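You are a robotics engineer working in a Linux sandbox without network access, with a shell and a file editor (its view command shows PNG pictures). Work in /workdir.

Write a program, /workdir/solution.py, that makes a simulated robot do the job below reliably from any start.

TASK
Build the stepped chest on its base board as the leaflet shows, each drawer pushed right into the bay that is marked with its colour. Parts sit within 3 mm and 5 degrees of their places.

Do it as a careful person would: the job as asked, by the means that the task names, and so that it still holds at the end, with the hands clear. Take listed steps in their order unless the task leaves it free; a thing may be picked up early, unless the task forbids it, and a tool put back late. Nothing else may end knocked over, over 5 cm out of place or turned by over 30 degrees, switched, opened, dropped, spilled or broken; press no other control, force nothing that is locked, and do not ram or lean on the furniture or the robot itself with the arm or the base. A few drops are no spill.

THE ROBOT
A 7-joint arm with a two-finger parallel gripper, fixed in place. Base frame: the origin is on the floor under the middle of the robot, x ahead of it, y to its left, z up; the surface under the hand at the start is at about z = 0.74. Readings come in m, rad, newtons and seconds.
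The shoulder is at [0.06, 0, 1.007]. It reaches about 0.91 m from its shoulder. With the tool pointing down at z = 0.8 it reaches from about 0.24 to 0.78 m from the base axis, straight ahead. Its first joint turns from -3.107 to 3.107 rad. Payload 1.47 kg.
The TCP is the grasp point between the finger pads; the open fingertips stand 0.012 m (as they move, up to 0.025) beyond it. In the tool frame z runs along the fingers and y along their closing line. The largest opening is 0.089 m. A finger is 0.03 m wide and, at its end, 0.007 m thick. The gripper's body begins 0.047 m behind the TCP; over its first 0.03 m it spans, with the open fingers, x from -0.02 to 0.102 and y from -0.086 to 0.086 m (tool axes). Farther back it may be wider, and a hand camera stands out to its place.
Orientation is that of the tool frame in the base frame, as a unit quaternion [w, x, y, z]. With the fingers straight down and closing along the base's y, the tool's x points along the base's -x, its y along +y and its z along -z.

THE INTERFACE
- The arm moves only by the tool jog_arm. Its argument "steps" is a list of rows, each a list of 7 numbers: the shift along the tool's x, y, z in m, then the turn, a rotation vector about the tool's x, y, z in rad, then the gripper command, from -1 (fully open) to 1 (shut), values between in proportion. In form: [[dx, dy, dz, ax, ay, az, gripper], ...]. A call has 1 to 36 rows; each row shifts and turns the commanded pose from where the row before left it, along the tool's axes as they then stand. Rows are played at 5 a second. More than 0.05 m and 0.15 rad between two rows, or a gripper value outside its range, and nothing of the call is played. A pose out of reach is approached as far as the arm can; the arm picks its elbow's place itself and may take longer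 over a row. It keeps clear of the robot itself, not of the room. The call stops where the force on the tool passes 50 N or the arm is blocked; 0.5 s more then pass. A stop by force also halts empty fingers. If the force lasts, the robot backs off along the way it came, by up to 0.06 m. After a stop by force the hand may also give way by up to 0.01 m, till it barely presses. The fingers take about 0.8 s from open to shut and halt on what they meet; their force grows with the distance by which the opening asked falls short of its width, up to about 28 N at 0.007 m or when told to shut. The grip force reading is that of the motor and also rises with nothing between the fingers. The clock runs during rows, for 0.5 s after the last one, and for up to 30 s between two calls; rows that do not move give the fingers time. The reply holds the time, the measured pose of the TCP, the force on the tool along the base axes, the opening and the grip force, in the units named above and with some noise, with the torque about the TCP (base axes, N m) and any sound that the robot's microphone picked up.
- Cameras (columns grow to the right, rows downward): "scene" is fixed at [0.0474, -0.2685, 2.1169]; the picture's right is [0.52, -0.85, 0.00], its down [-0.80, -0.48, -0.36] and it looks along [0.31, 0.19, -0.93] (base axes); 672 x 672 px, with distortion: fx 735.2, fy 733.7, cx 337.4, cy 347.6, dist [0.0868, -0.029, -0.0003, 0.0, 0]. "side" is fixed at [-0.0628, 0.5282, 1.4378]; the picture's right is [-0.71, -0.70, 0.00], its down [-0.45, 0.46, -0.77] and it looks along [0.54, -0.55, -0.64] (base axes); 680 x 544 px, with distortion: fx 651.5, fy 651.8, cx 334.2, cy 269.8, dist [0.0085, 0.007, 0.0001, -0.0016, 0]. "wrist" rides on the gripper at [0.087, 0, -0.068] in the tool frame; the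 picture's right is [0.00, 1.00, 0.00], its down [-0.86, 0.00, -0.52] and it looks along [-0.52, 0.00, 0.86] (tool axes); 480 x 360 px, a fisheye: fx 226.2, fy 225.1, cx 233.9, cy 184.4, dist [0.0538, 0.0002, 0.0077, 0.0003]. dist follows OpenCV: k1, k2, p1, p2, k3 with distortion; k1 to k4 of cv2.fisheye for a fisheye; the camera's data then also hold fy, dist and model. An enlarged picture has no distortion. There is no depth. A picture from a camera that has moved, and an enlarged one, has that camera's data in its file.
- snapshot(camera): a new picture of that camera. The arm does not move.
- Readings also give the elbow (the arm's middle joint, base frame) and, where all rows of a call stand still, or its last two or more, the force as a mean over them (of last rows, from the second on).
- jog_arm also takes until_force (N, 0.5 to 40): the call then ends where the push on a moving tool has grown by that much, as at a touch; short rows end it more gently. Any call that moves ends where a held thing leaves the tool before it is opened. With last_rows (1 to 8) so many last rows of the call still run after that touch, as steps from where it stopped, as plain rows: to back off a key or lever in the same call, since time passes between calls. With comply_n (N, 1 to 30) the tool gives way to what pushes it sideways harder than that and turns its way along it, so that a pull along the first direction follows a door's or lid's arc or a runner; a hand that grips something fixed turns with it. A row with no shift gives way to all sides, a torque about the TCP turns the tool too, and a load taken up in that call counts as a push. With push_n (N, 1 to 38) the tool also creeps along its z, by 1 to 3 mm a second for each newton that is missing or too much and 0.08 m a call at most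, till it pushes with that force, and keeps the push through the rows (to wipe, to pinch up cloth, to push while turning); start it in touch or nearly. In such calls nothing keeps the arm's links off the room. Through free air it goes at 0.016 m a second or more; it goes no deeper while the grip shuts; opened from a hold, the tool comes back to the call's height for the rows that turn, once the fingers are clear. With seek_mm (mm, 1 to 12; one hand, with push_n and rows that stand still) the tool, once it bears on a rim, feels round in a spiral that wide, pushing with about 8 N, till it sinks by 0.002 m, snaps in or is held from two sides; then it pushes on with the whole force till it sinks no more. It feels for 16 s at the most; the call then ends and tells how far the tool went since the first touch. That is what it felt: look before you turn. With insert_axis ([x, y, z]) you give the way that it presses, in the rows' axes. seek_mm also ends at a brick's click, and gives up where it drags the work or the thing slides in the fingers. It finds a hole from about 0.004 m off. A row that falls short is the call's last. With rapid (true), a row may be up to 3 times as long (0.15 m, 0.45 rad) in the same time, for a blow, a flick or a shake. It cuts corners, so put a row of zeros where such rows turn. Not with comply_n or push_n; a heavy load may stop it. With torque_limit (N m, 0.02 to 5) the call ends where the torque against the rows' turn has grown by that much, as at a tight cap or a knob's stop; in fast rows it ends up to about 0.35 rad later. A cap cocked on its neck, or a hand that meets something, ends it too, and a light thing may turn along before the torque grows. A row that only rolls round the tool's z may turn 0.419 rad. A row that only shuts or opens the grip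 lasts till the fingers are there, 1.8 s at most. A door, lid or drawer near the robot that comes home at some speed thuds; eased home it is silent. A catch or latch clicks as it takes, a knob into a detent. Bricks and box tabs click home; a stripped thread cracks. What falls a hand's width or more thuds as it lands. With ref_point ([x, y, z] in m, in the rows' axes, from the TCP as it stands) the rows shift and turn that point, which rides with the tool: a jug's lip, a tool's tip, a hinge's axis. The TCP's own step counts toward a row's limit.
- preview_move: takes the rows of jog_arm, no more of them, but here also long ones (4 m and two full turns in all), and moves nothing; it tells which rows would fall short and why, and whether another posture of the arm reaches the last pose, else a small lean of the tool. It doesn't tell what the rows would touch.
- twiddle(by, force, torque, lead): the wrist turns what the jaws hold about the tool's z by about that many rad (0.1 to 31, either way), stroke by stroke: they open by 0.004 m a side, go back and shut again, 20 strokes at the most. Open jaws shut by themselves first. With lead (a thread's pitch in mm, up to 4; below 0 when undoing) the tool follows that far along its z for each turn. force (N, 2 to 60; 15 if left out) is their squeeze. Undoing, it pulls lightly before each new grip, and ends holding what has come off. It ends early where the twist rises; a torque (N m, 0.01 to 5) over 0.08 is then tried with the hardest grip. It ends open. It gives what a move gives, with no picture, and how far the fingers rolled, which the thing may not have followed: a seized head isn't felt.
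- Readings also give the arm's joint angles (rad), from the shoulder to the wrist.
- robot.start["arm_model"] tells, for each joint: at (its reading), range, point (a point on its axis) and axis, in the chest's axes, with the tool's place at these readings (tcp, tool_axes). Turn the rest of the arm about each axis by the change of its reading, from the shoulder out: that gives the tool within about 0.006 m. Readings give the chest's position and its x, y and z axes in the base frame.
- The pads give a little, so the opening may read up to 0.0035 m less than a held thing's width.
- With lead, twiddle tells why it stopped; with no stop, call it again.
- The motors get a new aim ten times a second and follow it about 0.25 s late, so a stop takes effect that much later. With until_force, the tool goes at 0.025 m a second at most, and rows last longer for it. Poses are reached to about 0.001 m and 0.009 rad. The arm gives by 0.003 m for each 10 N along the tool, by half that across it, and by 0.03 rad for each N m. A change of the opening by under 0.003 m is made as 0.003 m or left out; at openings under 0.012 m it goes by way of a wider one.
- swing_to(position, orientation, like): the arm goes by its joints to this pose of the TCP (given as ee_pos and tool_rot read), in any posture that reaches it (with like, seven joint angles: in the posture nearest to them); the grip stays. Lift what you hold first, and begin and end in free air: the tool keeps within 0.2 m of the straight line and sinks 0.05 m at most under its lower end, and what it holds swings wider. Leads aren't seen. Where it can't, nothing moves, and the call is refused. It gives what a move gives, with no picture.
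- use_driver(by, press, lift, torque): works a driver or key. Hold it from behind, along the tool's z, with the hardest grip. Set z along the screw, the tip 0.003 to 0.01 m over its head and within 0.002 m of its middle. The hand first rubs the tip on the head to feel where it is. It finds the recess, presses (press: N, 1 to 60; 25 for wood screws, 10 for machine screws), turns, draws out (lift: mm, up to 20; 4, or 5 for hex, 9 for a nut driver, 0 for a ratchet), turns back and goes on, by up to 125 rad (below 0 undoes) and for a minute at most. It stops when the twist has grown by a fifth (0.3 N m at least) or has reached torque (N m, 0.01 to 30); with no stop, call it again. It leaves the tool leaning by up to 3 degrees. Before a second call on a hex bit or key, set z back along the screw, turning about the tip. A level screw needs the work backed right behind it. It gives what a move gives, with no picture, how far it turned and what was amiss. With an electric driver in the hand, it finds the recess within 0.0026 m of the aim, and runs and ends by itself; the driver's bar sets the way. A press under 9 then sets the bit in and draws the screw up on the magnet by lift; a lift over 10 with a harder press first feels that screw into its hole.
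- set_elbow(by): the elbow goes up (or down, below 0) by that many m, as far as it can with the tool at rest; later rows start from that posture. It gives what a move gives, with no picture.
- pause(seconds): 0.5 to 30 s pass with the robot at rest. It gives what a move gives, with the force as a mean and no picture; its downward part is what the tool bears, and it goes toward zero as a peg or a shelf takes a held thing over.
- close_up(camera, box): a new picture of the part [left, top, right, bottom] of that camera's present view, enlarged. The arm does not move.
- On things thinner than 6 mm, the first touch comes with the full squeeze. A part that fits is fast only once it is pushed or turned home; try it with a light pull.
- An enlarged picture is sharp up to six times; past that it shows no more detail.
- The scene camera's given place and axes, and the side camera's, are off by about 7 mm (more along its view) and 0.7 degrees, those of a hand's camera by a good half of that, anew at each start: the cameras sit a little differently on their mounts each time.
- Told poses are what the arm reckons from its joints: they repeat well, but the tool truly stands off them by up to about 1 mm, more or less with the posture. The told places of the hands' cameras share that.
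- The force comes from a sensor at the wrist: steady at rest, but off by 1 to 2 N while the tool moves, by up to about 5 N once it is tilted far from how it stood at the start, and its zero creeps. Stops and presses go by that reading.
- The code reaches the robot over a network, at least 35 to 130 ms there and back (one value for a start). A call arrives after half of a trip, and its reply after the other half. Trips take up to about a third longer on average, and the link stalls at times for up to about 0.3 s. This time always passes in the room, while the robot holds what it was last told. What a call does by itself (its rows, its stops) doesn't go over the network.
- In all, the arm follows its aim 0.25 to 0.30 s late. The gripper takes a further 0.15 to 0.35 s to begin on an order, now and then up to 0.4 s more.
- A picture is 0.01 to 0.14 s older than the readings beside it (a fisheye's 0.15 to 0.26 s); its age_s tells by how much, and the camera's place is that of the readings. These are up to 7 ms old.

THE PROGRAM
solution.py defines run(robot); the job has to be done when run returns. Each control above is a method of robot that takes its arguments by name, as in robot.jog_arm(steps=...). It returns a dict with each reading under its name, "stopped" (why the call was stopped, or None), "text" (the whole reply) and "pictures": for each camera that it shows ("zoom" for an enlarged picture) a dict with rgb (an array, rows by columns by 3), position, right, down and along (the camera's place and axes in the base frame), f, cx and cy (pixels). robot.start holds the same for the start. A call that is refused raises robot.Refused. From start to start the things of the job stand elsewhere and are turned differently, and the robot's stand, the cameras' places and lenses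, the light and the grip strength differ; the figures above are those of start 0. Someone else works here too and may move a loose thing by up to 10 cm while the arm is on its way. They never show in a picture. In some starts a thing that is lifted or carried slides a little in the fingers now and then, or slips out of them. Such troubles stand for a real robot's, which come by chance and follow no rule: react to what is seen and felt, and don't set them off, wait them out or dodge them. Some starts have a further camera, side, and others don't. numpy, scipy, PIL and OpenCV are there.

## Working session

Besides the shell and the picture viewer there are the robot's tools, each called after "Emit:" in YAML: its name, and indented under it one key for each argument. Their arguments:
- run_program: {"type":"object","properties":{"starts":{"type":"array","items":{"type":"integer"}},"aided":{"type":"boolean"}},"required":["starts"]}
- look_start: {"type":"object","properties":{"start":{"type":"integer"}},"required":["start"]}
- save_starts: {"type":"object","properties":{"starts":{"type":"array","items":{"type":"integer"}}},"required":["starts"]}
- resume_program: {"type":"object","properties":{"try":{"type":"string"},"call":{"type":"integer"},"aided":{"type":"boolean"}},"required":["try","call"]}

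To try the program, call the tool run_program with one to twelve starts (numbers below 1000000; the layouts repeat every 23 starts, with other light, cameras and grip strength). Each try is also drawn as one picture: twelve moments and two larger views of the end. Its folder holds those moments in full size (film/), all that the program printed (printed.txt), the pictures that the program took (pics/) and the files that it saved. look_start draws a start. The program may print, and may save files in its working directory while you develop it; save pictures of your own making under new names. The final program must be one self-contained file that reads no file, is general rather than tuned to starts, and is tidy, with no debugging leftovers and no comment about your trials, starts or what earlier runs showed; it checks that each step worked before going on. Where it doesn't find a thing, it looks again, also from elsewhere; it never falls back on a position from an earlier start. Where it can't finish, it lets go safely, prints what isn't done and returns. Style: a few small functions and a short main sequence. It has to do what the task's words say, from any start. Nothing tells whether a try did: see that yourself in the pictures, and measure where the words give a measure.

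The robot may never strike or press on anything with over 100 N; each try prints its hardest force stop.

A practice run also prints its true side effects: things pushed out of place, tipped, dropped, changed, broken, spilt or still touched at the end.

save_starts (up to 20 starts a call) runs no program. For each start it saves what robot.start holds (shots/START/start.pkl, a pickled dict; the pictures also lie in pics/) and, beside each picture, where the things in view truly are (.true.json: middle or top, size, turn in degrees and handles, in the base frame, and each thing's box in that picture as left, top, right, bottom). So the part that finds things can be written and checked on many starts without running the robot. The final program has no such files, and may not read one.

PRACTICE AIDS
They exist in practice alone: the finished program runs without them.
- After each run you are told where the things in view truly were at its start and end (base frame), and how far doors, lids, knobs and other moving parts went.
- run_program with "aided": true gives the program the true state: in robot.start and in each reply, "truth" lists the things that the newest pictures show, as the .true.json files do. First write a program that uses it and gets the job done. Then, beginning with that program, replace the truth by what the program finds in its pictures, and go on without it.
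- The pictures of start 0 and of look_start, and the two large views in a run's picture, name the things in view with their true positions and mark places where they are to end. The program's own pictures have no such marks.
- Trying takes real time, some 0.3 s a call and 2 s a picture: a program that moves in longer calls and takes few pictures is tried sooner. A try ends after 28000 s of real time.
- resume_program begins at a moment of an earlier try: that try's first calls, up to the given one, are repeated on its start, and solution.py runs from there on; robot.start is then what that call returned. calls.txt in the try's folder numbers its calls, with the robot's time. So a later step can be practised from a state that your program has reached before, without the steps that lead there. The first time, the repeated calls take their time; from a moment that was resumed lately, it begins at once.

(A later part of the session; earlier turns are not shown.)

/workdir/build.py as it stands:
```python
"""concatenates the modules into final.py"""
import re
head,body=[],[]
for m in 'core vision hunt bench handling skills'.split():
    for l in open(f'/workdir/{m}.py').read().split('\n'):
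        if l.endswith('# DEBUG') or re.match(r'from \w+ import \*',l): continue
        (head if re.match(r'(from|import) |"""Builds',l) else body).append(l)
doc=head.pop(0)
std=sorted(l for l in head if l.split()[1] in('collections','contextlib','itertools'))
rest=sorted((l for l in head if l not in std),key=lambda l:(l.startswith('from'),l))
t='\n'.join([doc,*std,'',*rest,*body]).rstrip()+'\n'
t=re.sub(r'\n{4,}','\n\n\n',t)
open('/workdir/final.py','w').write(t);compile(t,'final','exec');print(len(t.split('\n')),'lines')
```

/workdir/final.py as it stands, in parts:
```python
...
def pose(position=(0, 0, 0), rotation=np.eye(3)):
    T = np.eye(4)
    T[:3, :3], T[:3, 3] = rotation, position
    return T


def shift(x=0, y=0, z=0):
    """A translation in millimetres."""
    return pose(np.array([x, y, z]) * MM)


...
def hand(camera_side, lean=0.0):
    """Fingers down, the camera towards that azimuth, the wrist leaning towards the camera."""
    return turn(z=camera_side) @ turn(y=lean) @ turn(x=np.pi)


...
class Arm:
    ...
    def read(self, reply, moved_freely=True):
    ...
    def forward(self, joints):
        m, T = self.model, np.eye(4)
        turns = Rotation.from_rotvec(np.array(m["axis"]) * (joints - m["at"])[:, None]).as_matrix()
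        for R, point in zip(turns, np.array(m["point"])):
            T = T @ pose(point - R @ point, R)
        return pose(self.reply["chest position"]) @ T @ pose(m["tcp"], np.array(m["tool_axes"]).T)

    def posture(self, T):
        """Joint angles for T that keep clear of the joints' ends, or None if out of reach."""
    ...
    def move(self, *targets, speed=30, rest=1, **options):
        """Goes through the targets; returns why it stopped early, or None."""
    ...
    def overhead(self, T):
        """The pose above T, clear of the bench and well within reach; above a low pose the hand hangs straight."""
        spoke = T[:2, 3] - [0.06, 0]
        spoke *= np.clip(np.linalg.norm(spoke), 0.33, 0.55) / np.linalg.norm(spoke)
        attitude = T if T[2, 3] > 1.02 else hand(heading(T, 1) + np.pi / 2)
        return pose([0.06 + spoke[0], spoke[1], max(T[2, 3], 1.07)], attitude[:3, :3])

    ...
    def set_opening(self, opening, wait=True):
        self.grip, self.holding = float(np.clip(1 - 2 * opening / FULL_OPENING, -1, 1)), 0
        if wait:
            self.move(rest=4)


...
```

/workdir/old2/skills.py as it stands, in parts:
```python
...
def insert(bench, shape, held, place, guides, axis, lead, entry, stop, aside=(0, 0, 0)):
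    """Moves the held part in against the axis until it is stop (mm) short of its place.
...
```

Emit:
run_program:
  starts: [31,54,57,48]

```text
start 31: the program ran to its end; ended at 2591 s after 1587 calls; force stops 0; side effects: none; picture: runs/040_start31/film.png
truly, at the start (base frame, m): tall end upright middle [0.692, 0.076, 0.819], turned -54.0 degrees; tall inner upright middle [0.751, -0.007, 0.819], turned -54.0 degrees; medium upright middle [0.664, 0.115, 0.797], turned -54.0 degrees; short upright middle [0.721, 0.035, 0.775], turned -54.0 degrees; tall back panel middle [0.658, -0.327, 0.807], turned -100.0 degrees; medium back panel middle [0.67, -0.258, 0.787], turned -100.0 degrees; short back panel middle [0.646, -0.396, 0.775], turned -100.0 degrees; wide top board middle [0.367, 0.189, 0.764], turned -102.0 degrees; narrow top board middle [0.346, 0.088, 0.764], turned -102.0 degrees; narrow top board middle [0.328, -0.003, 0.764], turned -102.0 degrees; crest strip middle [0.634, -0.465, 0.77], turned -100.0 degrees; blue chest drawer middle [0.523, -0.404, 0.758], turned -93.0 degrees; shelf board middle [0.509, 0.233, 0.763], turned -103.0 degrees; blue chest drawer middle [0.361, -0.304, 0.758], turned -80.0 degrees; shelf board middle [0.489, 0.15, 0.763], turned -103.0 degrees; blue chest drawer middle [0.371, -0.556, 0.758], turned 61.0 degrees
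truly, at the end (base frame, m): tall end upright middle [0.516, -0.044, 0.819], turned -90.0 degrees; tall inner upright middle [0.516, -0.103, 0.819], turned -90.0 degrees; medium upright middle [0.516, -0.16, 0.797], turned -90.0 degrees; short upright middle [0.516, -0.215, 0.775], turned -90.0 degrees; tall back panel middle [0.553, -0.073, 0.821], turned 90.0 degrees; medium back panel middle [0.553, -0.13, 0.799], turned -90.0 degrees; short back panel middle [0.553, -0.187, 0.777], turned 90.0 degrees; wide top board middle [0.516, -0.073, 0.888], turned 90.0 degrees; narrow top board middle [0.516, -0.135, 0.844], turned -90.0 degrees; narrow top board middle [0.516, -0.192, 0.8], turned -91.0 degrees; crest strip middle [0.544, -0.073, 0.9], turned -90.0 degrees; blue chest drawer middle [0.505, -0.073, 0.776], turned -90.0 degrees; shelf board middle [0.512, -0.13, 0.799], turned -90.0 degrees; blue chest drawer middle [0.505, -0.073, 0.82], turned -90.0 degrees; shelf board middle [0.512, -0.073, 0.843], turned -90.0 degrees; blue chest drawer middle [0.505, -0.073, 0.864], turned -90.0 degrees
built 20 | tall back panel: it slipped out of the fingers @156  | tall back panel: it slipped out of the fingers @319  | medium back panel: DROPPED @619  | short back panel: it slipped out of the fingers @689  | short back panel: it had to be drawn into the open @728  | wide top board: it slipped out of the fingers @1001 | wide top board: DROPPED @1046 | left bay drawer: it slipped out of the fingers @1355 [] cpu 302

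start 54: the program ran to its end; ended at 2085 s after 1313 calls; force stops 0; side effects: none; picture: runs/040_start54/film.png
truly, at the start (base frame, m): tall end upright middle [0.692, 0.076, 0.819], turned -54.0 degrees; tall inner upright middle [0.751, -0.007, 0.819], turned -54.0 degrees; medium upright middle [0.664, 0.115, 0.797], turned -54.0 degrees; short upright middle [0.721, 0.035, 0.775], turned -54.0 degrees; tall back panel middle [0.658, -0.327, 0.807], turned -100.0 degrees; medium back panel middle [0.67, -0.258, 0.787], turned -100.0 degrees; short back panel middle [0.646, -0.396, 0.775], turned -100.0 degrees; wide top board middle [0.367, 0.189, 0.764], turned -102.0 degrees; narrow top board middle [0.346, 0.088, 0.764], turned -102.0 degrees; narrow top board middle [0.328, -0.003, 0.764], turned -102.0 degrees; crest strip middle [0.634, -0.465, 0.77], turned -100.0 degrees; blue chest drawer middle [0.523, -0.404, 0.758], turned -93.0 degrees; shelf board middle [0.509, 0.233, 0.763], turned -103.0 degrees; blue chest drawer middle [0.361, -0.304, 0.758], turned -80.0 degrees; shelf board middle [0.489, 0.15, 0.763], turned -103.0 degrees; blue chest drawer middle [0.371, -0.556, 0.758], turned 61.0 degrees
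truly, at the end (base frame, m): tall end upright middle [0.516, -0.044, 0.819], turned -90.0 degrees; tall inner upright middle [0.516, -0.103, 0.819], turned -90.0 degrees; medium upright middle [0.516, -0.16, 0.797], turned -90.0 degrees; short upright middle [0.516, -0.215, 0.775], turned -90.0 degrees; tall back panel middle [0.553, -0.072, 0.821], turned -90.0 degrees; medium back panel middle [0.553, -0.129, 0.799], turned -90.0 degrees; short back panel middle [0.553, -0.187, 0.777], turned -90.0 degrees; wide top board middle [0.516, -0.073, 0.888], turned -90.0 degrees; narrow top board middle [0.516, -0.192, 0.8], turned -90.0 degrees; narrow top board middle [0.516, -0.136, 0.844], turned -90.0 degrees; crest strip middle [0.544, -0.072, 0.9], turned -90.0 degrees; blue chest drawer middle [0.505, -0.072, 0.776], turned -90.0 degrees; shelf board middle [0.511, -0.13, 0.799], turned -90.0 degrees; blue chest drawer middle [0.505, -0.073, 0.82], turned -90.0 degrees; shelf board middle [0.511, -0.073, 0.799], turned -90.0 degrees; blue chest drawer middle [0.505, -0.073, 0.864], turned -90.0 degrees
built 20 | short upright: DROPPED @127  | shelf board: DROPPED @861  | crest strip: DROPPED @1177 | crest strip: it lies wrongly in the hand @1259 [] cpu 202

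start 57: the program ran to its end; ended at 1167 s after 698 calls; force stops 0; side effects: none; picture: runs/040_start57/film.png
truly, at the start (base frame, m): tall end upright middle [0.669, 0.181, 0.819], turned -96.0 degrees; tall inner upright middle [0.658, 0.08, 0.819], turned -96.0 degrees; medium upright middle [0.674, 0.229, 0.797], turned -96.0 degrees; short upright middle [0.663, 0.132, 0.775], turned -96.0 degrees; tall back panel middle [0.632, -0.372, 0.807], turned -85.0 degrees; medium back panel middle [0.625, -0.302, 0.787], turned -85.0 degrees; short back panel middle [0.638, -0.442, 0.775], turned -85.0 degrees; wide top board middle [0.368, 0.327, 0.764], turned -98.0 degrees; narrow top board middle [0.354, 0.224, 0.764], turned -98.0 degrees; narrow top board middle [0.342, 0.132, 0.764], turned -98.0 degrees; crest strip middle [0.645, -0.512, 0.77], turned -85.0 degrees; blue chest drawer middle [0.531, -0.364, 0.758], turned -95.0 degrees; shelf board middle [0.479, 0.346, 0.763], turned -86.0 degrees; blue chest drawer middle [0.385, -0.284, 0.758], turned -68.0 degrees; shelf board middle [0.484, 0.261, 0.763], turned -86.0 degrees; blue chest drawer middle [0.354, -0.455, 0.758], turned -112.0 degrees
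truly, at the end (base frame, m): tall end upright middle [0.516, 0.006, 0.819], turned -90.0 degrees; tall inner upright middle [0.516, -0.053, 0.819], turned -90.0 degrees; medium upright middle [0.516, -0.11, 0.797], turned -90.0 degrees; short upright middle [0.516, -0.165, 0.775], turned -90.0 degrees; tall back panel middle [0.553, -0.022, 0.821], turned -90.0 degrees; medium back panel middle [0.553, -0.079, 0.799], turned -90.0 degrees; short back panel middle [0.553, -0.137, 0.777], turned 90.0 degrees; wide top board middle [0.516, -0.023, 0.888], turned -90.0 degrees; narrow top board middle [0.516, -0.142, 0.8], turned -90.0 degrees; narrow top board middle [0.516, -0.085, 0.844], turned -90.0 degrees; crest strip middle [0.544, -0.023, 0.9], turned -90.0 degrees; blue chest drawer middle [0.505, -0.023, 0.82], turned -90.0 degrees; shelf board middle [0.511, -0.022, 0.843], turned -90.0 degrees; blue chest drawer middle [0.505, -0.022, 0.776], turned -90.0 degrees; shelf board middle [0.51, -0.023, 0.799], turned -89.0 degrees; blue chest drawer middle [0.505, -0.023, 0.864], turned -90.0 degrees
built 20 | right bay drawer: DROPPED @614  [] cpu 90

start 48: the program ran to its end; ended at 1688 s after 996 calls; force stops 0; side effects: none; picture: runs/040_start48/film.png
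truly, at the start (base frame, m): tall end upright middle [0.667, 0.249, 0.819], turned -71.0 degrees; tall inner upright middle [0.701, 0.153, 0.819], turned -71.0 degrees; medium upright middle [0.651, 0.294, 0.797], turned -71.0 degrees; short upright middle [0.683, 0.202, 0.775], turned -71.0 degrees; tall back panel middle [0.621, -0.237, 0.807], turned -85.0 degrees; medium back panel middle [0.615, -0.168, 0.787], turned -85.0 degrees; short back panel middle [0.628, -0.307, 0.775], turned -85.0 degrees; wide top board middle [0.323, 0.389, 0.764], turned -90.0 degrees; narrow top board middle [0.323, 0.285, 0.764], turned -90.0 degrees; narrow top board middle [0.324, 0.192, 0.764], turned -90.0 degrees; crest strip middle [0.634, -0.377, 0.77], turned -85.0 degrees; blue chest drawer middle [0.498, -0.231, 0.758], turned -109.0 degrees; shelf board middle [0.438, 0.476, 0.763], turned -65.0 degrees; blue chest drawer middle [0.355, -0.119, 0.758], turned -124.0 degrees; shelf board middle [0.474, 0.399, 0.763], turned -65.0 degrees; blue chest drawer middle [0.363, -0.325, 0.758], turned 57.0 degrees
truly, at the end (base frame, m): tall end upright middle [0.515, 0.155, 0.819], turned -90.0 degrees; tall inner upright middle [0.516, 0.096, 0.819], turned -90.0 degrees; medium upright middle [0.516, 0.039, 0.797], turned -90.0 degrees; short upright middle [0.516, -0.016, 0.775], turned -90.0 degrees; tall back panel middle [0.553, 0.127, 0.821], turned -90.0 degrees; medium back panel middle [0.553, 0.07, 0.799], turned -89.0 degrees; short back panel middle [0.553, 0.013, 0.777], turned -90.0 degrees; wide top board middle [0.515, 0.126, 0.888], turned -90.0 degrees; narrow top board middle [0.516, 0.064, 0.844], turned -90.0 degrees; narrow top board middle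 [0.515, 0.007, 0.8], turned -89.0 degrees; crest strip middle [0.543, 0.126, 0.9], turned 90.0 degrees; blue chest drawer middle [0.503, 0.127, 0.82], turned -90.0 degrees; shelf board middle [0.511, 0.127, 0.843], turned -90.0 degrees; blue chest drawer middle [0.504, 0.126, 0.864], turned -90.0 degrees; shelf board middle [0.511, 0.07, 0.799], turned -89.0 degrees; blue chest drawer middle [0.504, 0.127, 0.776], turned -90.0 degrees
built 20 | narrow top board: DROPPED @239  | narrow top board: it had to be drawn into the open @278  | narrow top board: it slipped out of the fingers @321  | narrow top board: it slipped out of the fingers @362  | narrow top board: the arm did not arrive (out of reach) @406  | left bay drawer: the arm found no way there @649  | crest strip: it slipped out of the fingers @864  [] cpu 141
```

```bash
cd /workdir; python3 build.py; cp final.py fallback_040.py; for s in 31 54; do echo "== $s"; grep -A3 '^!!' runs/040_start$s/dbg.txt | grep -E '^(!!|  )' | sed -E 's/exam( [-0-9.]+){6}/ex/g; s/held [0-9.]+ //g; s/SLID [0-9.]+ \[[^]]*\] /S /g' | cut -c1-330; done
```

```text
1721 lines
== 31
!! tall back panel: it slipped out of the fingers @156 w0.0 [-47.  70. 229.] hunt1 0.80 ex [77. 99. -8.] [0.17, -0.99, 0.02] hunt2 0.73 ex [ 80.  99. -10.] [-0.18, -0.98, 0.01] hunt3 0.70 ex [80. 99. -9.] [0.19, -0.98, -0.03] 
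  restage w52 lean 0.20 0.03 to [ 20. 150. -16.] [ 0. -1.  0.] @249 tall back 0.57 c13h40 S room -2.9 left 3.0 ex [ 21. 151. -15.] [0.02, -1.0, 0.01] flat 0.91 
  restage w52 lean 0.40 1.17 to [197. 143.  49.] [-0. -0. -1.] @289 tall back 0.70 c13h60 S left 25.6 [-0. -0.  1.] S 
!! tall back panel: it slipped out of the fingers @319 w42.1 [192. 120.  58.] gone medium back panel hunt4 0.75 ex [201. 177.  11.] [-0.0, -0.99, -0.17] hunt4 0.74 ex [129. 158.  33.] [-0.0, 0.0, -1.0] ex [128. 158.  30.] [0.0, -0.0, 1.0] hunt5 0.58 ex [129. 158.  30.] [0.01, 0.0, 1.0] hunt6 0.74 ex [128. 158.  30.] [0.0, 0.0, -
  restage w52 lean 0.20 1.20 to [197. 145.  49.] [-0. -0. -1.] @547 tall back 0.74 c23h40 S ex [197. 146.  49.] [-0.0, -0.0, -1.0] flat 0.57 tall back 0.60 c19h60 ok 0.99 2.3  cp5@606 v122
!! medium back panel: DROPPED @619 w0.0 [115. 146. 119.] hunt9 0.81 ex [111. 147.  51.] [-0.0, 0.0, -1.0] medium ba 0.82 c14h0 ok 0.85 1.4  cp6@678 v133
!! short back panel: it slipped out of the fingers @689 w0.0 [188. 101.  84.] hunt10 0.85 ex [184.  93. -15.] [-0.01, -1.0, 0.01] flat 0.80 
  drag [ 0. 30.  0.] 
!! short back panel: it had to be drawn into the open @728 w0.0 [142.  93.  37.] hunt11 0.77 ex [166.  94. -15.] [0.02, -1.0, -0.01] flat 0.87 
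  restage w38 lean 0.00 0.00 to [-60. 150. -16.] [ 0. -1.  0.] @761 short bac 0.78 c19h40 S room -1.8 ex [-59. 151. -16.] [0.04, -1.0, -0.01] flat 0.80 
  restage w52 lean 1.00 0.57 to [267. 134.  17.] [ 0. -0.  1.] @801 short bac 0.78 c20h0 S left 13.5 [ 1. -1.  0.] S left 13.8 [ 1. -0.  1.] left 14.4 [ 0. -0.  0.] S again left 14.2 [ 0. -0.  0.] S again S left 2.4 ex [267. 133.  17.] [0.02, 0.01, 1.0] short bac 0.69 c17h0 S left 2.2 ok 0.96 0.7  cp7@922 v182
!! wide top board: it slipped out of the fingers @1001 w58.4 [-315. -124.   47.] hunt12 0.89 ex [-320. -148.    6.] [-0.0, 0.0, 1.0] wide top  1.00 c24h0 
!! wide top board: DROPPED @1046 w0.0 [-123.  -13.  167.] gone shelf board hunt13 0.98 ex [-130.  -31.    6.] [-0.03, 0.0, 1.0] hunt13 0.97 ex [-211.  -31.    6.] [-0.0, 0.0, 1.0] 
  restage w69 lean 0.20 0.20 to [-319. -148.    6.] [ 0. -0.  1.] @1094 wide top  1.00 c14h120 left 1.3 [ 1. -1. -1.] ex [-319. -148.    6.] [0.0, 0.0, -1.0] wide top  1.00 c24h0 ok 0.97 0.5  cp10@1158 v222
!! left bay drawer: it slipped out of the fingers @1355 w38.9 [ -56. -139.  125.] hunt14 0.97 ex [ -47. -141.    1.] [-0.0, 0.0, 1.0] flat 0.89 
  restage w47 lean 0.00 0.00 to [ 174. -154.    1.] [-0.  0.  1.] @1389 left bay  0.92 c14h0 left 1.1 [ 1. -2. -1.] ex [ 175. -154.    0.] [-0.0, 0.01, 1.0] flat 0.99 left bay  0.82 c19h0 push 1.3 [ 2. 17. 40.] cp16@1453 v271
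== 54
!! short upright: DROPPED @127 w0.0 [85.  0. 99.] hunt1 0.48 hunt2 0.66 ex [85.  1. 16.] [-0.01, -0.0, 1.0] hunt3 0.68 ex [85.  0. 16.] [-0.0, 0.0, 1.0] hunt4 0.60 ex [76. -0. 17.] [-0.4, -0.02, 0.92] hunt5 0.72 ex [85.  0. 16.] [-0.01, 0.0, 1.0] hunt6 0.73 ex [85.  0. 16.] [-0.01, -0.0, 1.0] hunt7 0.34 gone short back panel hun
!! shelf board: DROPPED @861 w0.0 [ -78. -165.   43.] hunt21 0.93 ex [ -83. -131.  -15.] [-0.0, -0.0, -1.0] flat 0.94 
  restage w53 lean 0.00 0.00 to [-280.  -26.    5.] [ 0. -0. -1.] @894 shelf boa 0.99 c14h40 room -1.6 left 0.9 [ 0.  0. -0.] ex [-280.  -25.    5.] [-0.0, -0.0, 1.0] shelf boa 1.00 c19h0 push 0.2 ok 0.84 0.1  cp13@957 v152
!! crest strip: DROPPED @1177 w0.0 [-33.  88. 192.] hunt22 0.87 ex [-21. 121. -15.] [-0.0, -1.0, -0.01] flat 0.91 
  restage w30 lean 0.00 0.00 to [127. 156.  13.] [-0. -1.  0.] @1210 crest str 0.91 c13h0 room -2.0 ex [127. 156.  11.] [-0.0, -1.0, -0.01] 
  restage w60 lean 0.40 1.18 to [334. 120.  12.] [ 0. -0.  1.] @1247 crest str 0.70 c13h0 S room -5.3 
!! crest strip: it lies wrongly in the hand @1259 w60.0 [328.  82.  59.] c7h0 ex [370.  22.  -2.] [-0.0, -0.02, 1.0] flat 0.84 crest str 0.92 c32h0 ok 0.77 1.2  cp20@1313 v211
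```

```bash
cd /workdir; for s in 57 48; do echo "== $s"; grep -A3 '^!!' runs/040_start$s/dbg.txt | grep -E '^(!!|  )' | sed -E 's/exam( [-0-9.]+){6}/ex/g; s/held [0-9.]+ //g; s/SLID [0-9.]+ \[[^]]*\] /S /g' | cut -c1-330; done; for s in 31 54 57 48; do head -1 runs/040_start$s/dbg.txt;  grep -o 'cp[0-9]*@[0-9]*' runs/040_start$s/dbg.txt | cut -d@ -f2 | tr '\n' ' '; echo; done
```

```text
== 57
!! right bay drawer: DROPPED @614 w0.0 [  57. -139.   46.] hunt1 0.94 ex [  53. -107.    8.] [0.01, 0.26, 0.97] right bay 0.80 c4h0 push 0.0 [49. 43. 12.] cp19@675 v125
== 48
!! narrow top board: DROPPED @239 w0.0 [ 69.  25. 126.] hunt1 0.83 ex [ 49. -36.  28.] [0.9, 0.0, 0.44] 
  drag [-120.    0.    0.] 
!! narrow top board: it had to be drawn into the open @278 w0.0 [  48. -175.   61.] hunt2 0.97 ex [ 57. -47.  23.] [0.7, -0.01, 0.72] 
  restage w58 lean 0.77 0.01 to [-123. -191.    6.] [-0. -0.  1.] @311 narrow to 0.95 c23h40 
!! narrow top board: it slipped out of the fingers @321 w47.6 [ 93. -87.  66.] hunt3 0.91 ex [ 57. -54.  23.] [0.68, -0.07, 0.73] 
  restage w58 lean 0.74 0.09 to [-123. -191.    6.] [-0. -0.  1.] @354 narrow to 1.00 
!! narrow top board: it slipped out of the fingers @362 w45.5 [ 93. -84.  60.] hunt4 0.93 ex [ 57. -65.  22.] [0.63, -0.22, 0.74] 
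  restage w58 lean 0.69 0.29 to [-123. -191.    6.] [-0. -0.  1.] @395 narrow to 0.97 c22h40 
!! narrow top board: the arm did not arrive (out of reach) @406 w58.3 [-120. -152.   35.] c3h20 S left 1.1 [-1.  0.  0.] ex [-123. -192.    6.] [-0.0, 0.0, -1.0] narrow to 1.00 c19h80 high -0.2 ok 1.00 1.7  cp8@461 v86
!! left bay drawer: the arm found no way there @649 w46.7 [290. -50. 312.] c3h0 ex [301. -19.   6.] [0.02, -0.15, 0.99] hunt5 0.95 ex [301. -17.   0.] [0.0, 0.0, 1.0] flat 0.95 left bay  0.91 c23h20 push 2.1 [ 1. 16. 37.] cp15@737 v132
!! crest strip: it slipped out of the fingers @864 w0.0 [ -2. 117. 180.] hunt6 0.83 ex [  2. 104. -15.] [0.0, -1.0, -0.0] flat 0.85 
  restage w60 lean 0.00 0.00 to [238. 100.  13.] [-0. -1.  0.] @897 crest str 0.89 c14h40 ex [238. 100.  13.] [0.02, -1.0, -0.01] 
  restage w60 lean 0.40 1.18 to [447. 119.  12.] [ 0. -0.  1.] @934 crest str 0.91 c13h0 S room -1.3 left 2.3 ex [447. 120.  12.] [-0.02, 0.06, 1.0] crest str 0.73 c35h0 S ok 0.90 0.6  cp20@996 v174
wide t 0.83 1.00 narrow 0.85 0.90 narrow 0.82 0.95 shelf  0.92 1.00 shelf  0.91 1.00 shelf  0.91 0.97   rack 0.97 0.92 0.80 0.90  rack 0.87 0.89 0.56 0.80  lacks [] spots 27
46 68 98 120 146 606 678 922 956 992 1158 1187 1216 1243 1273 1302 1453 1483 1514 1563 1587 
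wide t 0.86 1.00 narrow 0.84 0.99 narrow 0.84 0.92 shelf  0.93 1.00 shelf  0.92 0.99 shelf  0.91 1.00   rack 0.98 0.91 0.85 0.93  rack 0.93 0.92 0.68 0.86  lacks [] spots 29
46 68 92 114 627 650 671 698 731 767 790 819 848 957 983 1012 1080 1108 1136 1164 1313 
wide t 0.83 1.00 narrow 0.86 1.00 narrow 0.85 0.93 shelf  0.91 1.00 shelf  0.91 1.00 shelf  0.91 1.00   rack 0.92 0.94 0.86 0.96  rack 0.93 0.97 0.63 0.82  lacks [] spots 26
46 67 88 109 131 153 182 260 295 333 356 384 420 447 484 511 541 574 601 675 698 
wide t 0.82 0.92 narrow 0.85 0.82 narrow 0.84 0.97 shelf  0.93 1.00 shelf  0.93 1.00 shelf  0.92 1.00   rack 0.97 0.95 0.80 0.91  rack 0.82 0.90 0.73 0.79  lacks [] spots 30
46 73 93 123 147 169 191 226 461 494 516 543 571 597 628 737 766 795 822 853 996 
```

```bash
cd /workdir; awk '$1>=629 && $1<=652' runs/040_start48/trace.txt | cut -c1-230; awk '$1>=402 && $1<=409' runs/040_start48/trace.txt | cut -c1-230; for s in 31 54 57 48; do grep -o 'left [0-9.]* ' runs/040_start$s/dbg.txt | awk '$2>5' | tr '\n' ' '; echo; done
```

```text
629 jog_arm take/grip/travel p[421.1 127.9 929. ] q-0.65 -0.59 0.95 2.51 0.56 0.93 3.06 w58.9 F[-0.4  0.  -1.4]  
630 jog_arm grip/travel/dropping p[ 421.5  128.  1069.6] q-0.51 -0.44 0.68 2.06 0.27 1.44 2.31 w58.9 F[-0.4 -0.1 -1.4]  
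631 swing_to grip/travel/swing p[ 467.3 -220.6 1070.6] q1.32 0.18 -1.92 1.80 0.18 1.41 2.82 w58.9 F[-0.5  0.  -1.7]  
632 jog_arm grip/travel/dropping p[ 465.9 -220.   919.6] q1.35 0.22 -1.89 2.29 0.34 0.79 2.72 w58.9 F[-0.7 -0.2 -1.3]  
633 jog_arm grip/travel/dropping p[ 466.1 -219.9  823.4] q1.83 -0.14 -2.36 2.48 -0.16 0.33 3.07 w58.9 F[-0.4 -0.2 -1.3]  
635 jog_arm take/grip/dropping p[ 466.8 -220.2  803.8] q2.05 -0.19 -2.58 2.48 -0.17 0.27 3.08 w58.9 F[-0.5  0.5 -1.5]  
636 jog_arm fit_drawer/take/grip p[ 465.7 -220.2  773.7] q2.27 -0.26 -2.81 2.48 -0.18 0.17 3.08 w58.9 F[-0.4 -0.1 -1.5]  
637 jog_arm take/grip/set_opening p[ 465.5 -220.6  773.9] q2.30 -0.26 -2.84 2.49 -0.17 0.16 3.08 w46.7 F[-0.3 -0.2 -1.4]  
638 jog_arm take/grip/dropping p[ 466.2 -219.9  803.4] q2.22 -0.17 -2.75 2.49 -0.07 0.26 3.00 w46.7 F[-0.3 -0.2 -1.6]  
639 would fall short: row 22 (row 22: the arm would meet the robot's body; short by 0.012 m and 0.017 rad; another posture of the arm reaches the last pose)
640 would fall short: row 22 (row 22: the arm would meet the robot's body; short by 0.009 m and 0.0 rad; another posture of the arm reaches the last pose)
641 would fall short: row 23 (row 23: the arm would meet the robot's body; short by 0.009 m and 0.0 rad; another posture of the arm reaches the last pose)
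642 would fall short: row 13, 21 (row 13: the arm would meet the robot's body; short by 0.008 m and 0.0 rad; another posture of the arm reaches the last pose)
643 would fall short: row 4, 5, 6, 7, 8, 9, 10, 11, 12, 13, 14, 22 (row 4: joint 7 at its end (1 is at the shoulder); short by 0.007 m and 0.105 rad; another posture of the arm reaches the last pose)
644 would fall short: row 4, 5, 6, 7, 8, 9, 10, 11, 12, 13, 14, 22 (row 4: joint 7 at its end (1 is at the shoulder); short by 0.007 m and 0.087 rad; another posture of the arm reaches the last pose)
645 would fall short: row 4, 5, 6, 7, 8, 9, 10, 11, 12, 13, 14, 22 (row 4: joint 7 at its end (1 is at the shoulder); short by 0.009 m and 0.122 rad; another posture of the arm reaches the last pose)
646 would fall short: row 4, 5, 6, 7, 8, 9, 10, 11, 12, 13, 14, 22 (row 4: joint 7 at its end (1 is at the shoulder); short by 0.007 m and 0.105 rad; another posture of the arm reaches the last pose)
647 jog_arm insert/carry/travel p[ 465.5 -219.4 1069.8] q1.99 0.08 -2.51 1.82 0.05 1.39 2.93 w46.7 F[-0.3  0.1 -1.7]  
651 jog_arm insert/carry/dropping p[ 469.6 -221.3  807. ] q2.35 -0.25 -2.85 2.25 -0.11 0.65 3.05 w46.7 F[-0.4 -0.2 -1.6]  
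402 jog_arm restage/grip/set_opening p[411.3   3.9 785. ] q-0.84 0.25 0.54 2.44 0.60 0.93 2.20 w58.3 F[-1.   0.5 -0.4]  
403 jog_arm restage/grip/dropping p[412.8 -12.1 807.7] q-0.87 0.21 0.51 2.40 0.57 1.03 2.20 w58.3 F[-3.8  4.8 -0.4]  
405 jog_arm insert/carry/dropping p[373.2 140.  857.2] q-0.19 -0.38 0.78 2.71 -0.02 0.66 1.02 w58.3 F[-0.5  0.  -1.1]  
406 jog_arm insert/carry/dropping p[363.3 190.1 793.4] q-0.35 -0.15 0.96 2.84 -0.29 0.15 0.91 w58.3 F[-0.9  0.9  0.1]  
408 jog_arm insert/carry/dropping p[359.7 192.6 794.8] q-0.28 -0.16 0.91 2.84 -0.25 0.17 0.88 w58.3 F[-0.4  0.3 -1. ]  
left 25.6  left 13.5  left 13.8  left 14.4  left 14.2  left 30.2  

left 84.8  left 84.2  left 84.1  left 84.5  left 57.7  
left 84.1  
```

```bash
cd /workdir; grep -h -o 'push [-0-9.]* \(\[[^]]*\]\)\?' runs/040_*/dbg.txt runs/033_*/dbg.txt runs/037_*/dbg.txt | awk '{print $2}' | sort -n | tr '\n' ' '; echo; awk '$1>=722 && $1<=737' runs/040_start48/trace.txt | cut -c1-150; grep -h -o 'ok [0-9.]* [0-9.]*' runs/040_*/dbg.txt | awk '{print $2}' | sort -n | head -20 | tr '\n' ' '
```

```text
-0.9 -0.8 -0.8 -0.7 -0.7 -0.5 -0.5 -0.5 -0.4 -0.4 -0.4 -0.4 -0.4 -0.4 -0.3 -0.3 -0.3 -0.3 -0.3 -0.2 -0.2 -0.2 -0.2 -0.2 -0.2 -0.2 -0.2 -0.2 -0.1 -0.1 -0.1 -0.1 -0.1 -0.1 -0.0 -0.0 -0.0 0.0 0.0 0.1 0.1 0.1 0.1 0.1 0.1 0.2 0.2 0.2 0.2 0.2 0.2 0.3 0.3 0.3 0.3 0.4 0.4 0.4 0.4 0.5 0.5 0.5 0.5 0.5 0.5 0.5 0.5 0.6 0.6 0.6 0.6 0.7 0.7 0.8 0.8 0.9 0.9 0.9 0.9 1.0 1.1 1.1 1.1 1.1 1.1 1.2 1.3 1.3 1.3 1.4 1.6 1.8 1.9 2.1 
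724 jog_arm insert/line_up/dropping p[380.4 126.7 838.8] q2.11 2.02 -1.83 2.72 1.67 1.87 2.63 w46.7 F[-0.5 -0.1 -1.5]  
725 jog_arm insert/line_up/settle p[388.7 127.1 838.4] q2.10 1.94 -1.82 2.70 1.65 1.80 2.62 w46.7 F[-0.6  0.1 -1.7]  
726 jog_arm line_up/settle/dropping p[388.5 127.3 839.4] q2.10 1.94 -1.82 2.70 1.64 1.80 2.62 w46.7 F[-0.6  0.3 -1.9]  
728 jog_arm insert/press/glide p[396.3 126.7 839.4] q2.09 1.83 -1.81 2.68 1.61 1.71 2.60 w46.7 F[-0.9 -0.1 -1.9]  
729 jog_arm insert/press/glide p[445.4 127.4 839.5] q1.94 1.65 -1.77 2.52 1.59 1.55 2.56 w46.7 F[-0.7  0.  -1.8]  
730 jog_arm fit_drawer/let_go/set_opening p[445.3 127.3 839.5] q1.94 1.65 -1.77 2.52 1.59 1.55 2.56 w55.1 F[-0.6 -0.2 -1.6]  
731 jog_arm fit_drawer/let_go/glide p[406.  127.1 839.8] q2.08 1.72 -1.79 2.65 1.58 1.60 2.59 w55.1 F[-0.2  0.1 -1.5]  
732 jog_arm fit_drawer/push_home/dropping p[403.8 126.6 835. ] q2.08 1.82 -1.78 2.67 1.64 1.68 2.60 w55.1 F[-0.5 -0.3 -1.5]  
733 jog_arm fit_drawer/push_home/set_opening p[403.7 126.6 835. ] q2.08 1.82 -1.78 2.67 1.64 1.67 2.60 w20.0 F[-0.6 -0.1 -1.6]  
734 jog_arm try_to_fit/fit_drawer/push_home p[449.4 127.3 835. ] q1.94 1.64 -1.75 2.52 1.61 1.52 2.56 w20.0 F[-0.8  0.  -1.4]  
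735 jog_arm fit_drawer/push_home/dropping p[419.6 126.7 835.6] q2.05 1.67 -1.76 2.61 1.58 1.53 2.58 w20.0 F[-0.5  0.  -1.6]  
736 jog_arm fit_drawer/push_home/set_opening p[419.4 126.8 835.6] q2.04 1.66 -1.76 2.61 1.58 1.54 2.58 w69.6 F[-0.6  0.1 -1.6]  
0.64 0.70 0.75 0.77 0.79 0.82 0.82 0.83 0.83 0.84 0.84 0.85 0.85 0.85 0.85 0.86 0.86 0.86 0.87 0.87 
```

```bash
cd /workdir; cat > solution.py <<'E'
import sys
sys.path.insert(0,'/workdir')
from skills import *
def run(robot):
    arm=Arm(robot)
    def sw(T,like,tag):
        x,y,z,w=Rotation.from_matrix(T[:3,:3]).as_quat()
        try:
            arm.read(robot.swing_to(position=T[:3,3].tolist(),orientation=[w,x,y,z],**({} if like is None else dict(like=like.tolist()))),False);print(tag,'ok',np.round(arm.reply['joint angles'],2));return True
        except robot.Refused as e: print(tag,'REF',str(e)[:260]);return False
    q0=np.array([1.32,0.18,-1.92,1.80,0.18,1.41,2.82]);q=np.array([1.99,0.08,-2.51,1.82,0.05,1.39,2.93])
    middle=pose([0.5,0,1.12])@hand(0)
    T=pose([.372,.127,.84])@hand(np.pi,.25);above=arm.overhead(T);like=arm.posture(T);print(like.round(2),arm.posture(middle).round(2))
    def prep():
        sw(middle,arm.posture(middle),'m');sw(arm.forward(q0),q0,'q0');sw(arm.forward(q),q,'q')
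    prep()
    if sw(above,like,'above'): prep()
    if sw(middle,arm.posture(middle),'middle'): prep()
    if sw(above,arm.posture(above),'above own'): prep()
    if sw(above,None,'above any'): prep()
    if sw(middle,None,'middle any'): sw(above,like,'then above')
E
```

```text
(no output)
```

Emit:
run_program:
  starts: [48]

```text
start 48: the program ran to its end; ended at 73 s after 21 calls; force stops 0; side effects: none; picture: runs/041_start48/film.png
truly, at the start (base frame, m): tall end upright middle [0.667, 0.249, 0.819], turned -71.0 degrees; tall inner upright middle [0.701, 0.153, 0.819], turned -71.0 degrees; medium upright middle [0.651, 0.294, 0.797], turned -71.0 degrees; short upright middle [0.683, 0.202, 0.775], turned -71.0 degrees; tall back panel middle [0.621, -0.237, 0.807], turned -85.0 degrees; medium back panel middle [0.615, -0.168, 0.787], turned -85.0 degrees; short back panel middle [0.628, -0.307, 0.775], turned -85.0 degrees; wide top board middle [0.323, 0.389, 0.764], turned -90.0 degrees; narrow top board middle [0.323, 0.285, 0.764], turned -90.0 degrees; narrow top board middle [0.324, 0.192, 0.764], turned -90.0 degrees; crest strip middle [0.634, -0.377, 0.77], turned -85.0 degrees; blue chest drawer middle [0.498, -0.231, 0.758], turned -109.0 degrees; shelf board middle [0.438, 0.476, 0.763], turned -65.0 degrees; blue chest drawer middle [0.355, -0.119, 0.758], turned -124.0 degrees; shelf board middle [0.474, 0.399, 0.763], turned -65.0 degrees; blue chest drawer middle [0.363, -0.325, 0.758], turned 57.0 degrees
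truly, at the end (base frame, m): tall end upright middle [0.667, 0.249, 0.819], turned -71.0 degrees; tall inner upright middle [0.701, 0.153, 0.819], turned -71.0 degrees; medium upright middle [0.651, 0.294, 0.797], turned -71.0 degrees; short upright middle [0.683, 0.202, 0.775], turned -71.0 degrees; tall back panel middle [0.621, -0.237, 0.807], turned -85.0 degrees; medium back panel middle [0.615, -0.168, 0.787], turned -85.0 degrees; short back panel middle [0.628, -0.307, 0.775], turned -85.0 degrees; wide top board middle [0.323, 0.389, 0.764], turned -90.0 degrees; narrow top board middle [0.323, 0.285, 0.764], turned -90.0 degrees; narrow top board middle [0.324, 0.192, 0.764], turned -90.0 degrees; crest strip middle [0.634, -0.377, 0.77], turned -85.0 degrees; blue chest drawer middle [0.498, -0.231, 0.758], turned -109.0 degrees; shelf board middle [0.438, 0.476, 0.763], turned -65.0 degrees; blue chest drawer middle [0.355, -0.119, 0.758], turned -124.0 degrees; shelf board middle [0.474, 0.399, 0.763], turned -65.0 degrees; blue chest drawer middle [0.363, -0.325, 0.758], turned 57.0 degrees
[ 1.33 -0.57 -1.01  2.81 -1.02  0.67 -1.97] [ 0.   -0.12 -0.    1.73  0.    1.53  0.  ]
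m ok [ 0.03 -0.11 -0.02  1.73 -0.    1.53  0.  ]
q0 ok [ 1.23  0.24 -1.86  1.8   0.23  1.42  2.77]
q ok [ 1.84  0.09 -2.37  1.82  0.07  1.39  2.92]
above ok [ 1.36 -0.68 -0.68  2.18 -0.41  1.53 -2.33]
m ok [ 0.02 -0.11 -0.02  1.73 -0.    1.53  0.  ]
q0 ok [ 1.23  0.23 -1.86  1.8   0.23  1.42  2.78]
q ok [ 1.84  0.09 -2.38  1.82  0.07  1.39  2.91]
middle ok [ 0.   -0.12 -0.    1.73 -0.    1.52 -0.  ]
m ok [ 0.01 -0.12 -0.01  1.73  0.    1.52  0.  ]
q0 ok [ 1.23  0.24 -1.86  1.8   0.24  1.42  2.78]
q ok [ 1.84  0.09 -2.38  1.82  0.07  1.39  2.91]
above own ok [ 1.2  -0.62 -0.59  2.19 -0.33  1.49 -2.41]
m ok [-0.   -0.11  0.    1.73 -0.    1.53  0.  ]
q0 ok [ 1.22  0.24 -1.86  1.8   0.24  1.42  2.77]
q ok [ 1.86  0.09 -2.39  1.82  0.07  1.39  2.92]
above any ok [ 0.86 -0.52 -0.36  2.2  -0.18  1.44 -2.57]
m ok [ 0.07 -0.11 -0.06  1.73 -0.01  1.53  0.01]
q0 ok [ 1.22  0.24 -1.86  1.8   0.24  1.42  2.77]
q ok [ 1.84  0.09 -2.37  1.82  0.07  1.39  2.92]
middle any ok [ 0.24 -0.12 -0.22  1.72 -0.03  1.53  0.02]
then above ok [ 1.35 -0.68 -0.68  2.18 -0.41  1.52 -2.33]
```

```bash
cd /workdir; sed -n '645,655p' runs/040_start48/calls.txt; grep -c 'carry high' runs/0[234]*/dbg.txt | grep -v ':0'; grep -h -o 'carry high.\{0,60\}' runs/0[234]*/dbg.txt | head; grep -l 'found no way' runs/*/dbg.txt; ls runs/040_start48
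```

```text
645 1096.6 s preview_move
646 1097.9 s preview_move
647 1100.8 s jog_arm
648 1101.2 s preview_move
649 1104.4 s jog_arm
650 1104.4 s close_up
651 1105.5 s close_up
652 1106.3 s jog_arm
653 1107.7 s jog_arm
654 1108.8 s jog_arm
655 1110.0 s jog_arm
runs/027_start7/dbg.txt:1
runs/028_start7/dbg.txt:1
runs/033_start23/dbg.txt:2
runs/033_start27/dbg.txt:2
runs/033_start7/dbg.txt:1
runs/040_start48/dbg.txt:1
carry high held 0.86 left 6.5 ok 0.75 0.6 cp5@170 v32
carry high held 0.82 left 7.0 ok 0.98 0.4 cp5@159 v32
carry high 
carry high held 0.93 SLID 1.00 [  -0.     4.    -7.5 -142.7    0.9    
carry high held 0.78 SLID 0.87 [-0.2 -0.3 -0.1 -0.1  0.1 11.1] held 0.
carry high held 0.47 SLID 0.73 [  21.3    4.9   -3.4   38.4 -181.8  -1
carry high held 0.82 SLID 0.88 [ 0.6 -0.4  0.4 -0.8 -0.  12.5] held 0.
carry high 
runs/033_start23/dbg.txt
runs/040_start48/dbg.txt
calls.txt
cp0.pkl
cp1.pkl
cp10.pkl
cp11.pkl
cp12.pkl
cp13.pkl
cp14.pkl
cp15.pkl
cp16.pkl
cp17.pkl
cp18.pkl
cp19.pkl
cp2.pkl
cp20.pkl
cp3.pkl
cp4.pkl
cp5.pkl
cp6.pkl
cp7.pkl
cp8.pkl
cp9.pkl
dbg.txt
film
film.png
log.pkl
pics
printed.txt
solution.py
trace.txt
```

```bash
cd /workdir; python3 - <<'E'
s=open('solution.py').read()
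i=s.index('    def prep')
s=s[:i]+'''    sw(middle,arm.posture(middle),'m');sw(arm.forward(q0),q0,'q0')
    G=arm.forward(np.array([2.30,-0.26,-2.84,2.49,-0.17,0.16,3.08]));G[:3,3]=[.4655,-.2206,.7739]
    arm.set_opening(60);arm.move(shift(z=150)@G,shift(z=50)@G);arm.move(G,speed=10,until_force=8);arm.set_opening(38);print(arm.opening)
    arm.move(shift(z=30)@G);arm.move(shift(z=55)@G,arm.overhead(G));print(np.round(arm.reply['joint angles'],2))
    sw(above,like,'above') or sw(middle,arm.posture(middle),'middle') or sw(above,None,'above any') or sw(middle,None,'middle any')
    sw(above,like,'then above')
'''
open('solution.py','w').write(s)
E
```

```text
(no output)
```

Emit:
run_program:
  starts: [48]

```text
start 48: the program ran to its end; ended at 21 s after 13 calls; force stops 0; side effects: chest drawer is still touched; picture: runs/042_start48/film.png
truly, at the start (base frame, m): tall end upright middle [0.667, 0.249, 0.819], turned -71.0 degrees; tall inner upright middle [0.701, 0.153, 0.819], turned -71.0 degrees; medium upright middle [0.651, 0.294, 0.797], turned -71.0 degrees; short upright middle [0.683, 0.202, 0.775], turned -71.0 degrees; tall back panel middle [0.621, -0.237, 0.807], turned -85.0 degrees; medium back panel middle [0.615, -0.168, 0.787], turned -85.0 degrees; short back panel middle [0.628, -0.307, 0.775], turned -85.0 degrees; wide top board middle [0.323, 0.389, 0.764], turned -90.0 degrees; narrow top board middle [0.323, 0.285, 0.764], turned -90.0 degrees; narrow top board middle [0.324, 0.192, 0.764], turned -90.0 degrees; crest strip middle [0.634, -0.377, 0.77], turned -85.0 degrees; blue chest drawer middle [0.498, -0.231, 0.758], turned -109.0 degrees; shelf board middle [0.438, 0.476, 0.763], turned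 -65.0 degrees; blue chest drawer middle [0.355, -0.119, 0.758], turned -124.0 degrees; shelf board middle [0.474, 0.399, 0.763], turned -65.0 degrees; blue chest drawer middle [0.363, -0.325, 0.758], turned 57.0 degrees
truly, at the end (base frame, m): tall end upright middle [0.667, 0.249, 0.819], turned -71.0 degrees; tall inner upright middle [0.701, 0.153, 0.819], turned -71.0 degrees; medium upright middle [0.651, 0.294, 0.797], turned -71.0 degrees; short upright middle [0.683, 0.202, 0.775], turned -71.0 degrees; tall back panel middle [0.621, -0.237, 0.807], turned -85.0 degrees; medium back panel middle [0.615, -0.168, 0.787], turned -85.0 degrees; short back panel middle [0.628, -0.307, 0.775], turned -85.0 degrees; wide top board middle [0.323, 0.389, 0.764], turned -90.0 degrees; narrow top board middle [0.323, 0.285, 0.764], turned -90.0 degrees; narrow top board middle [0.324, 0.192, 0.764], turned -90.0 degrees; crest strip middle [0.634, -0.377, 0.77], turned -85.0 degrees; blue chest drawer middle [0.493, -0.23, 1.047], turned -109.0 degrees; shelf board middle [0.438, 0.476, 0.763], turned -65.0 degrees; blue chest drawer middle [0.355, -0.119, 0.758], turned -124.0 degrees; shelf board middle [0.474, 0.399, 0.763], turned -65.0 degrees; blue chest drawer middle [0.363, -0.325, 0.758], turned 57.0 degrees
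[ 1.33 -0.57 -1.01  2.81 -1.02  0.67 -1.97] [ 0.   -0.12 -0.    1.73  0.    1.53  0.  ]
m ok [ 0.03 -0.11 -0.02  1.73 -0.    1.53  0.  ]
q0 ok [ 1.23  0.24 -1.86  1.8   0.23  1.42  2.77]
46.699999999999996
[ 1.18  0.3  -1.86  1.81  0.3   1.43  2.74]
above REF it found no way there; nothing moved
middle REF it found no way there; nothing moved
above any REF it found no way there; nothing moved
middle any REF it found no way there; nothing moved
then above REF it found no way there; nothing moved
```

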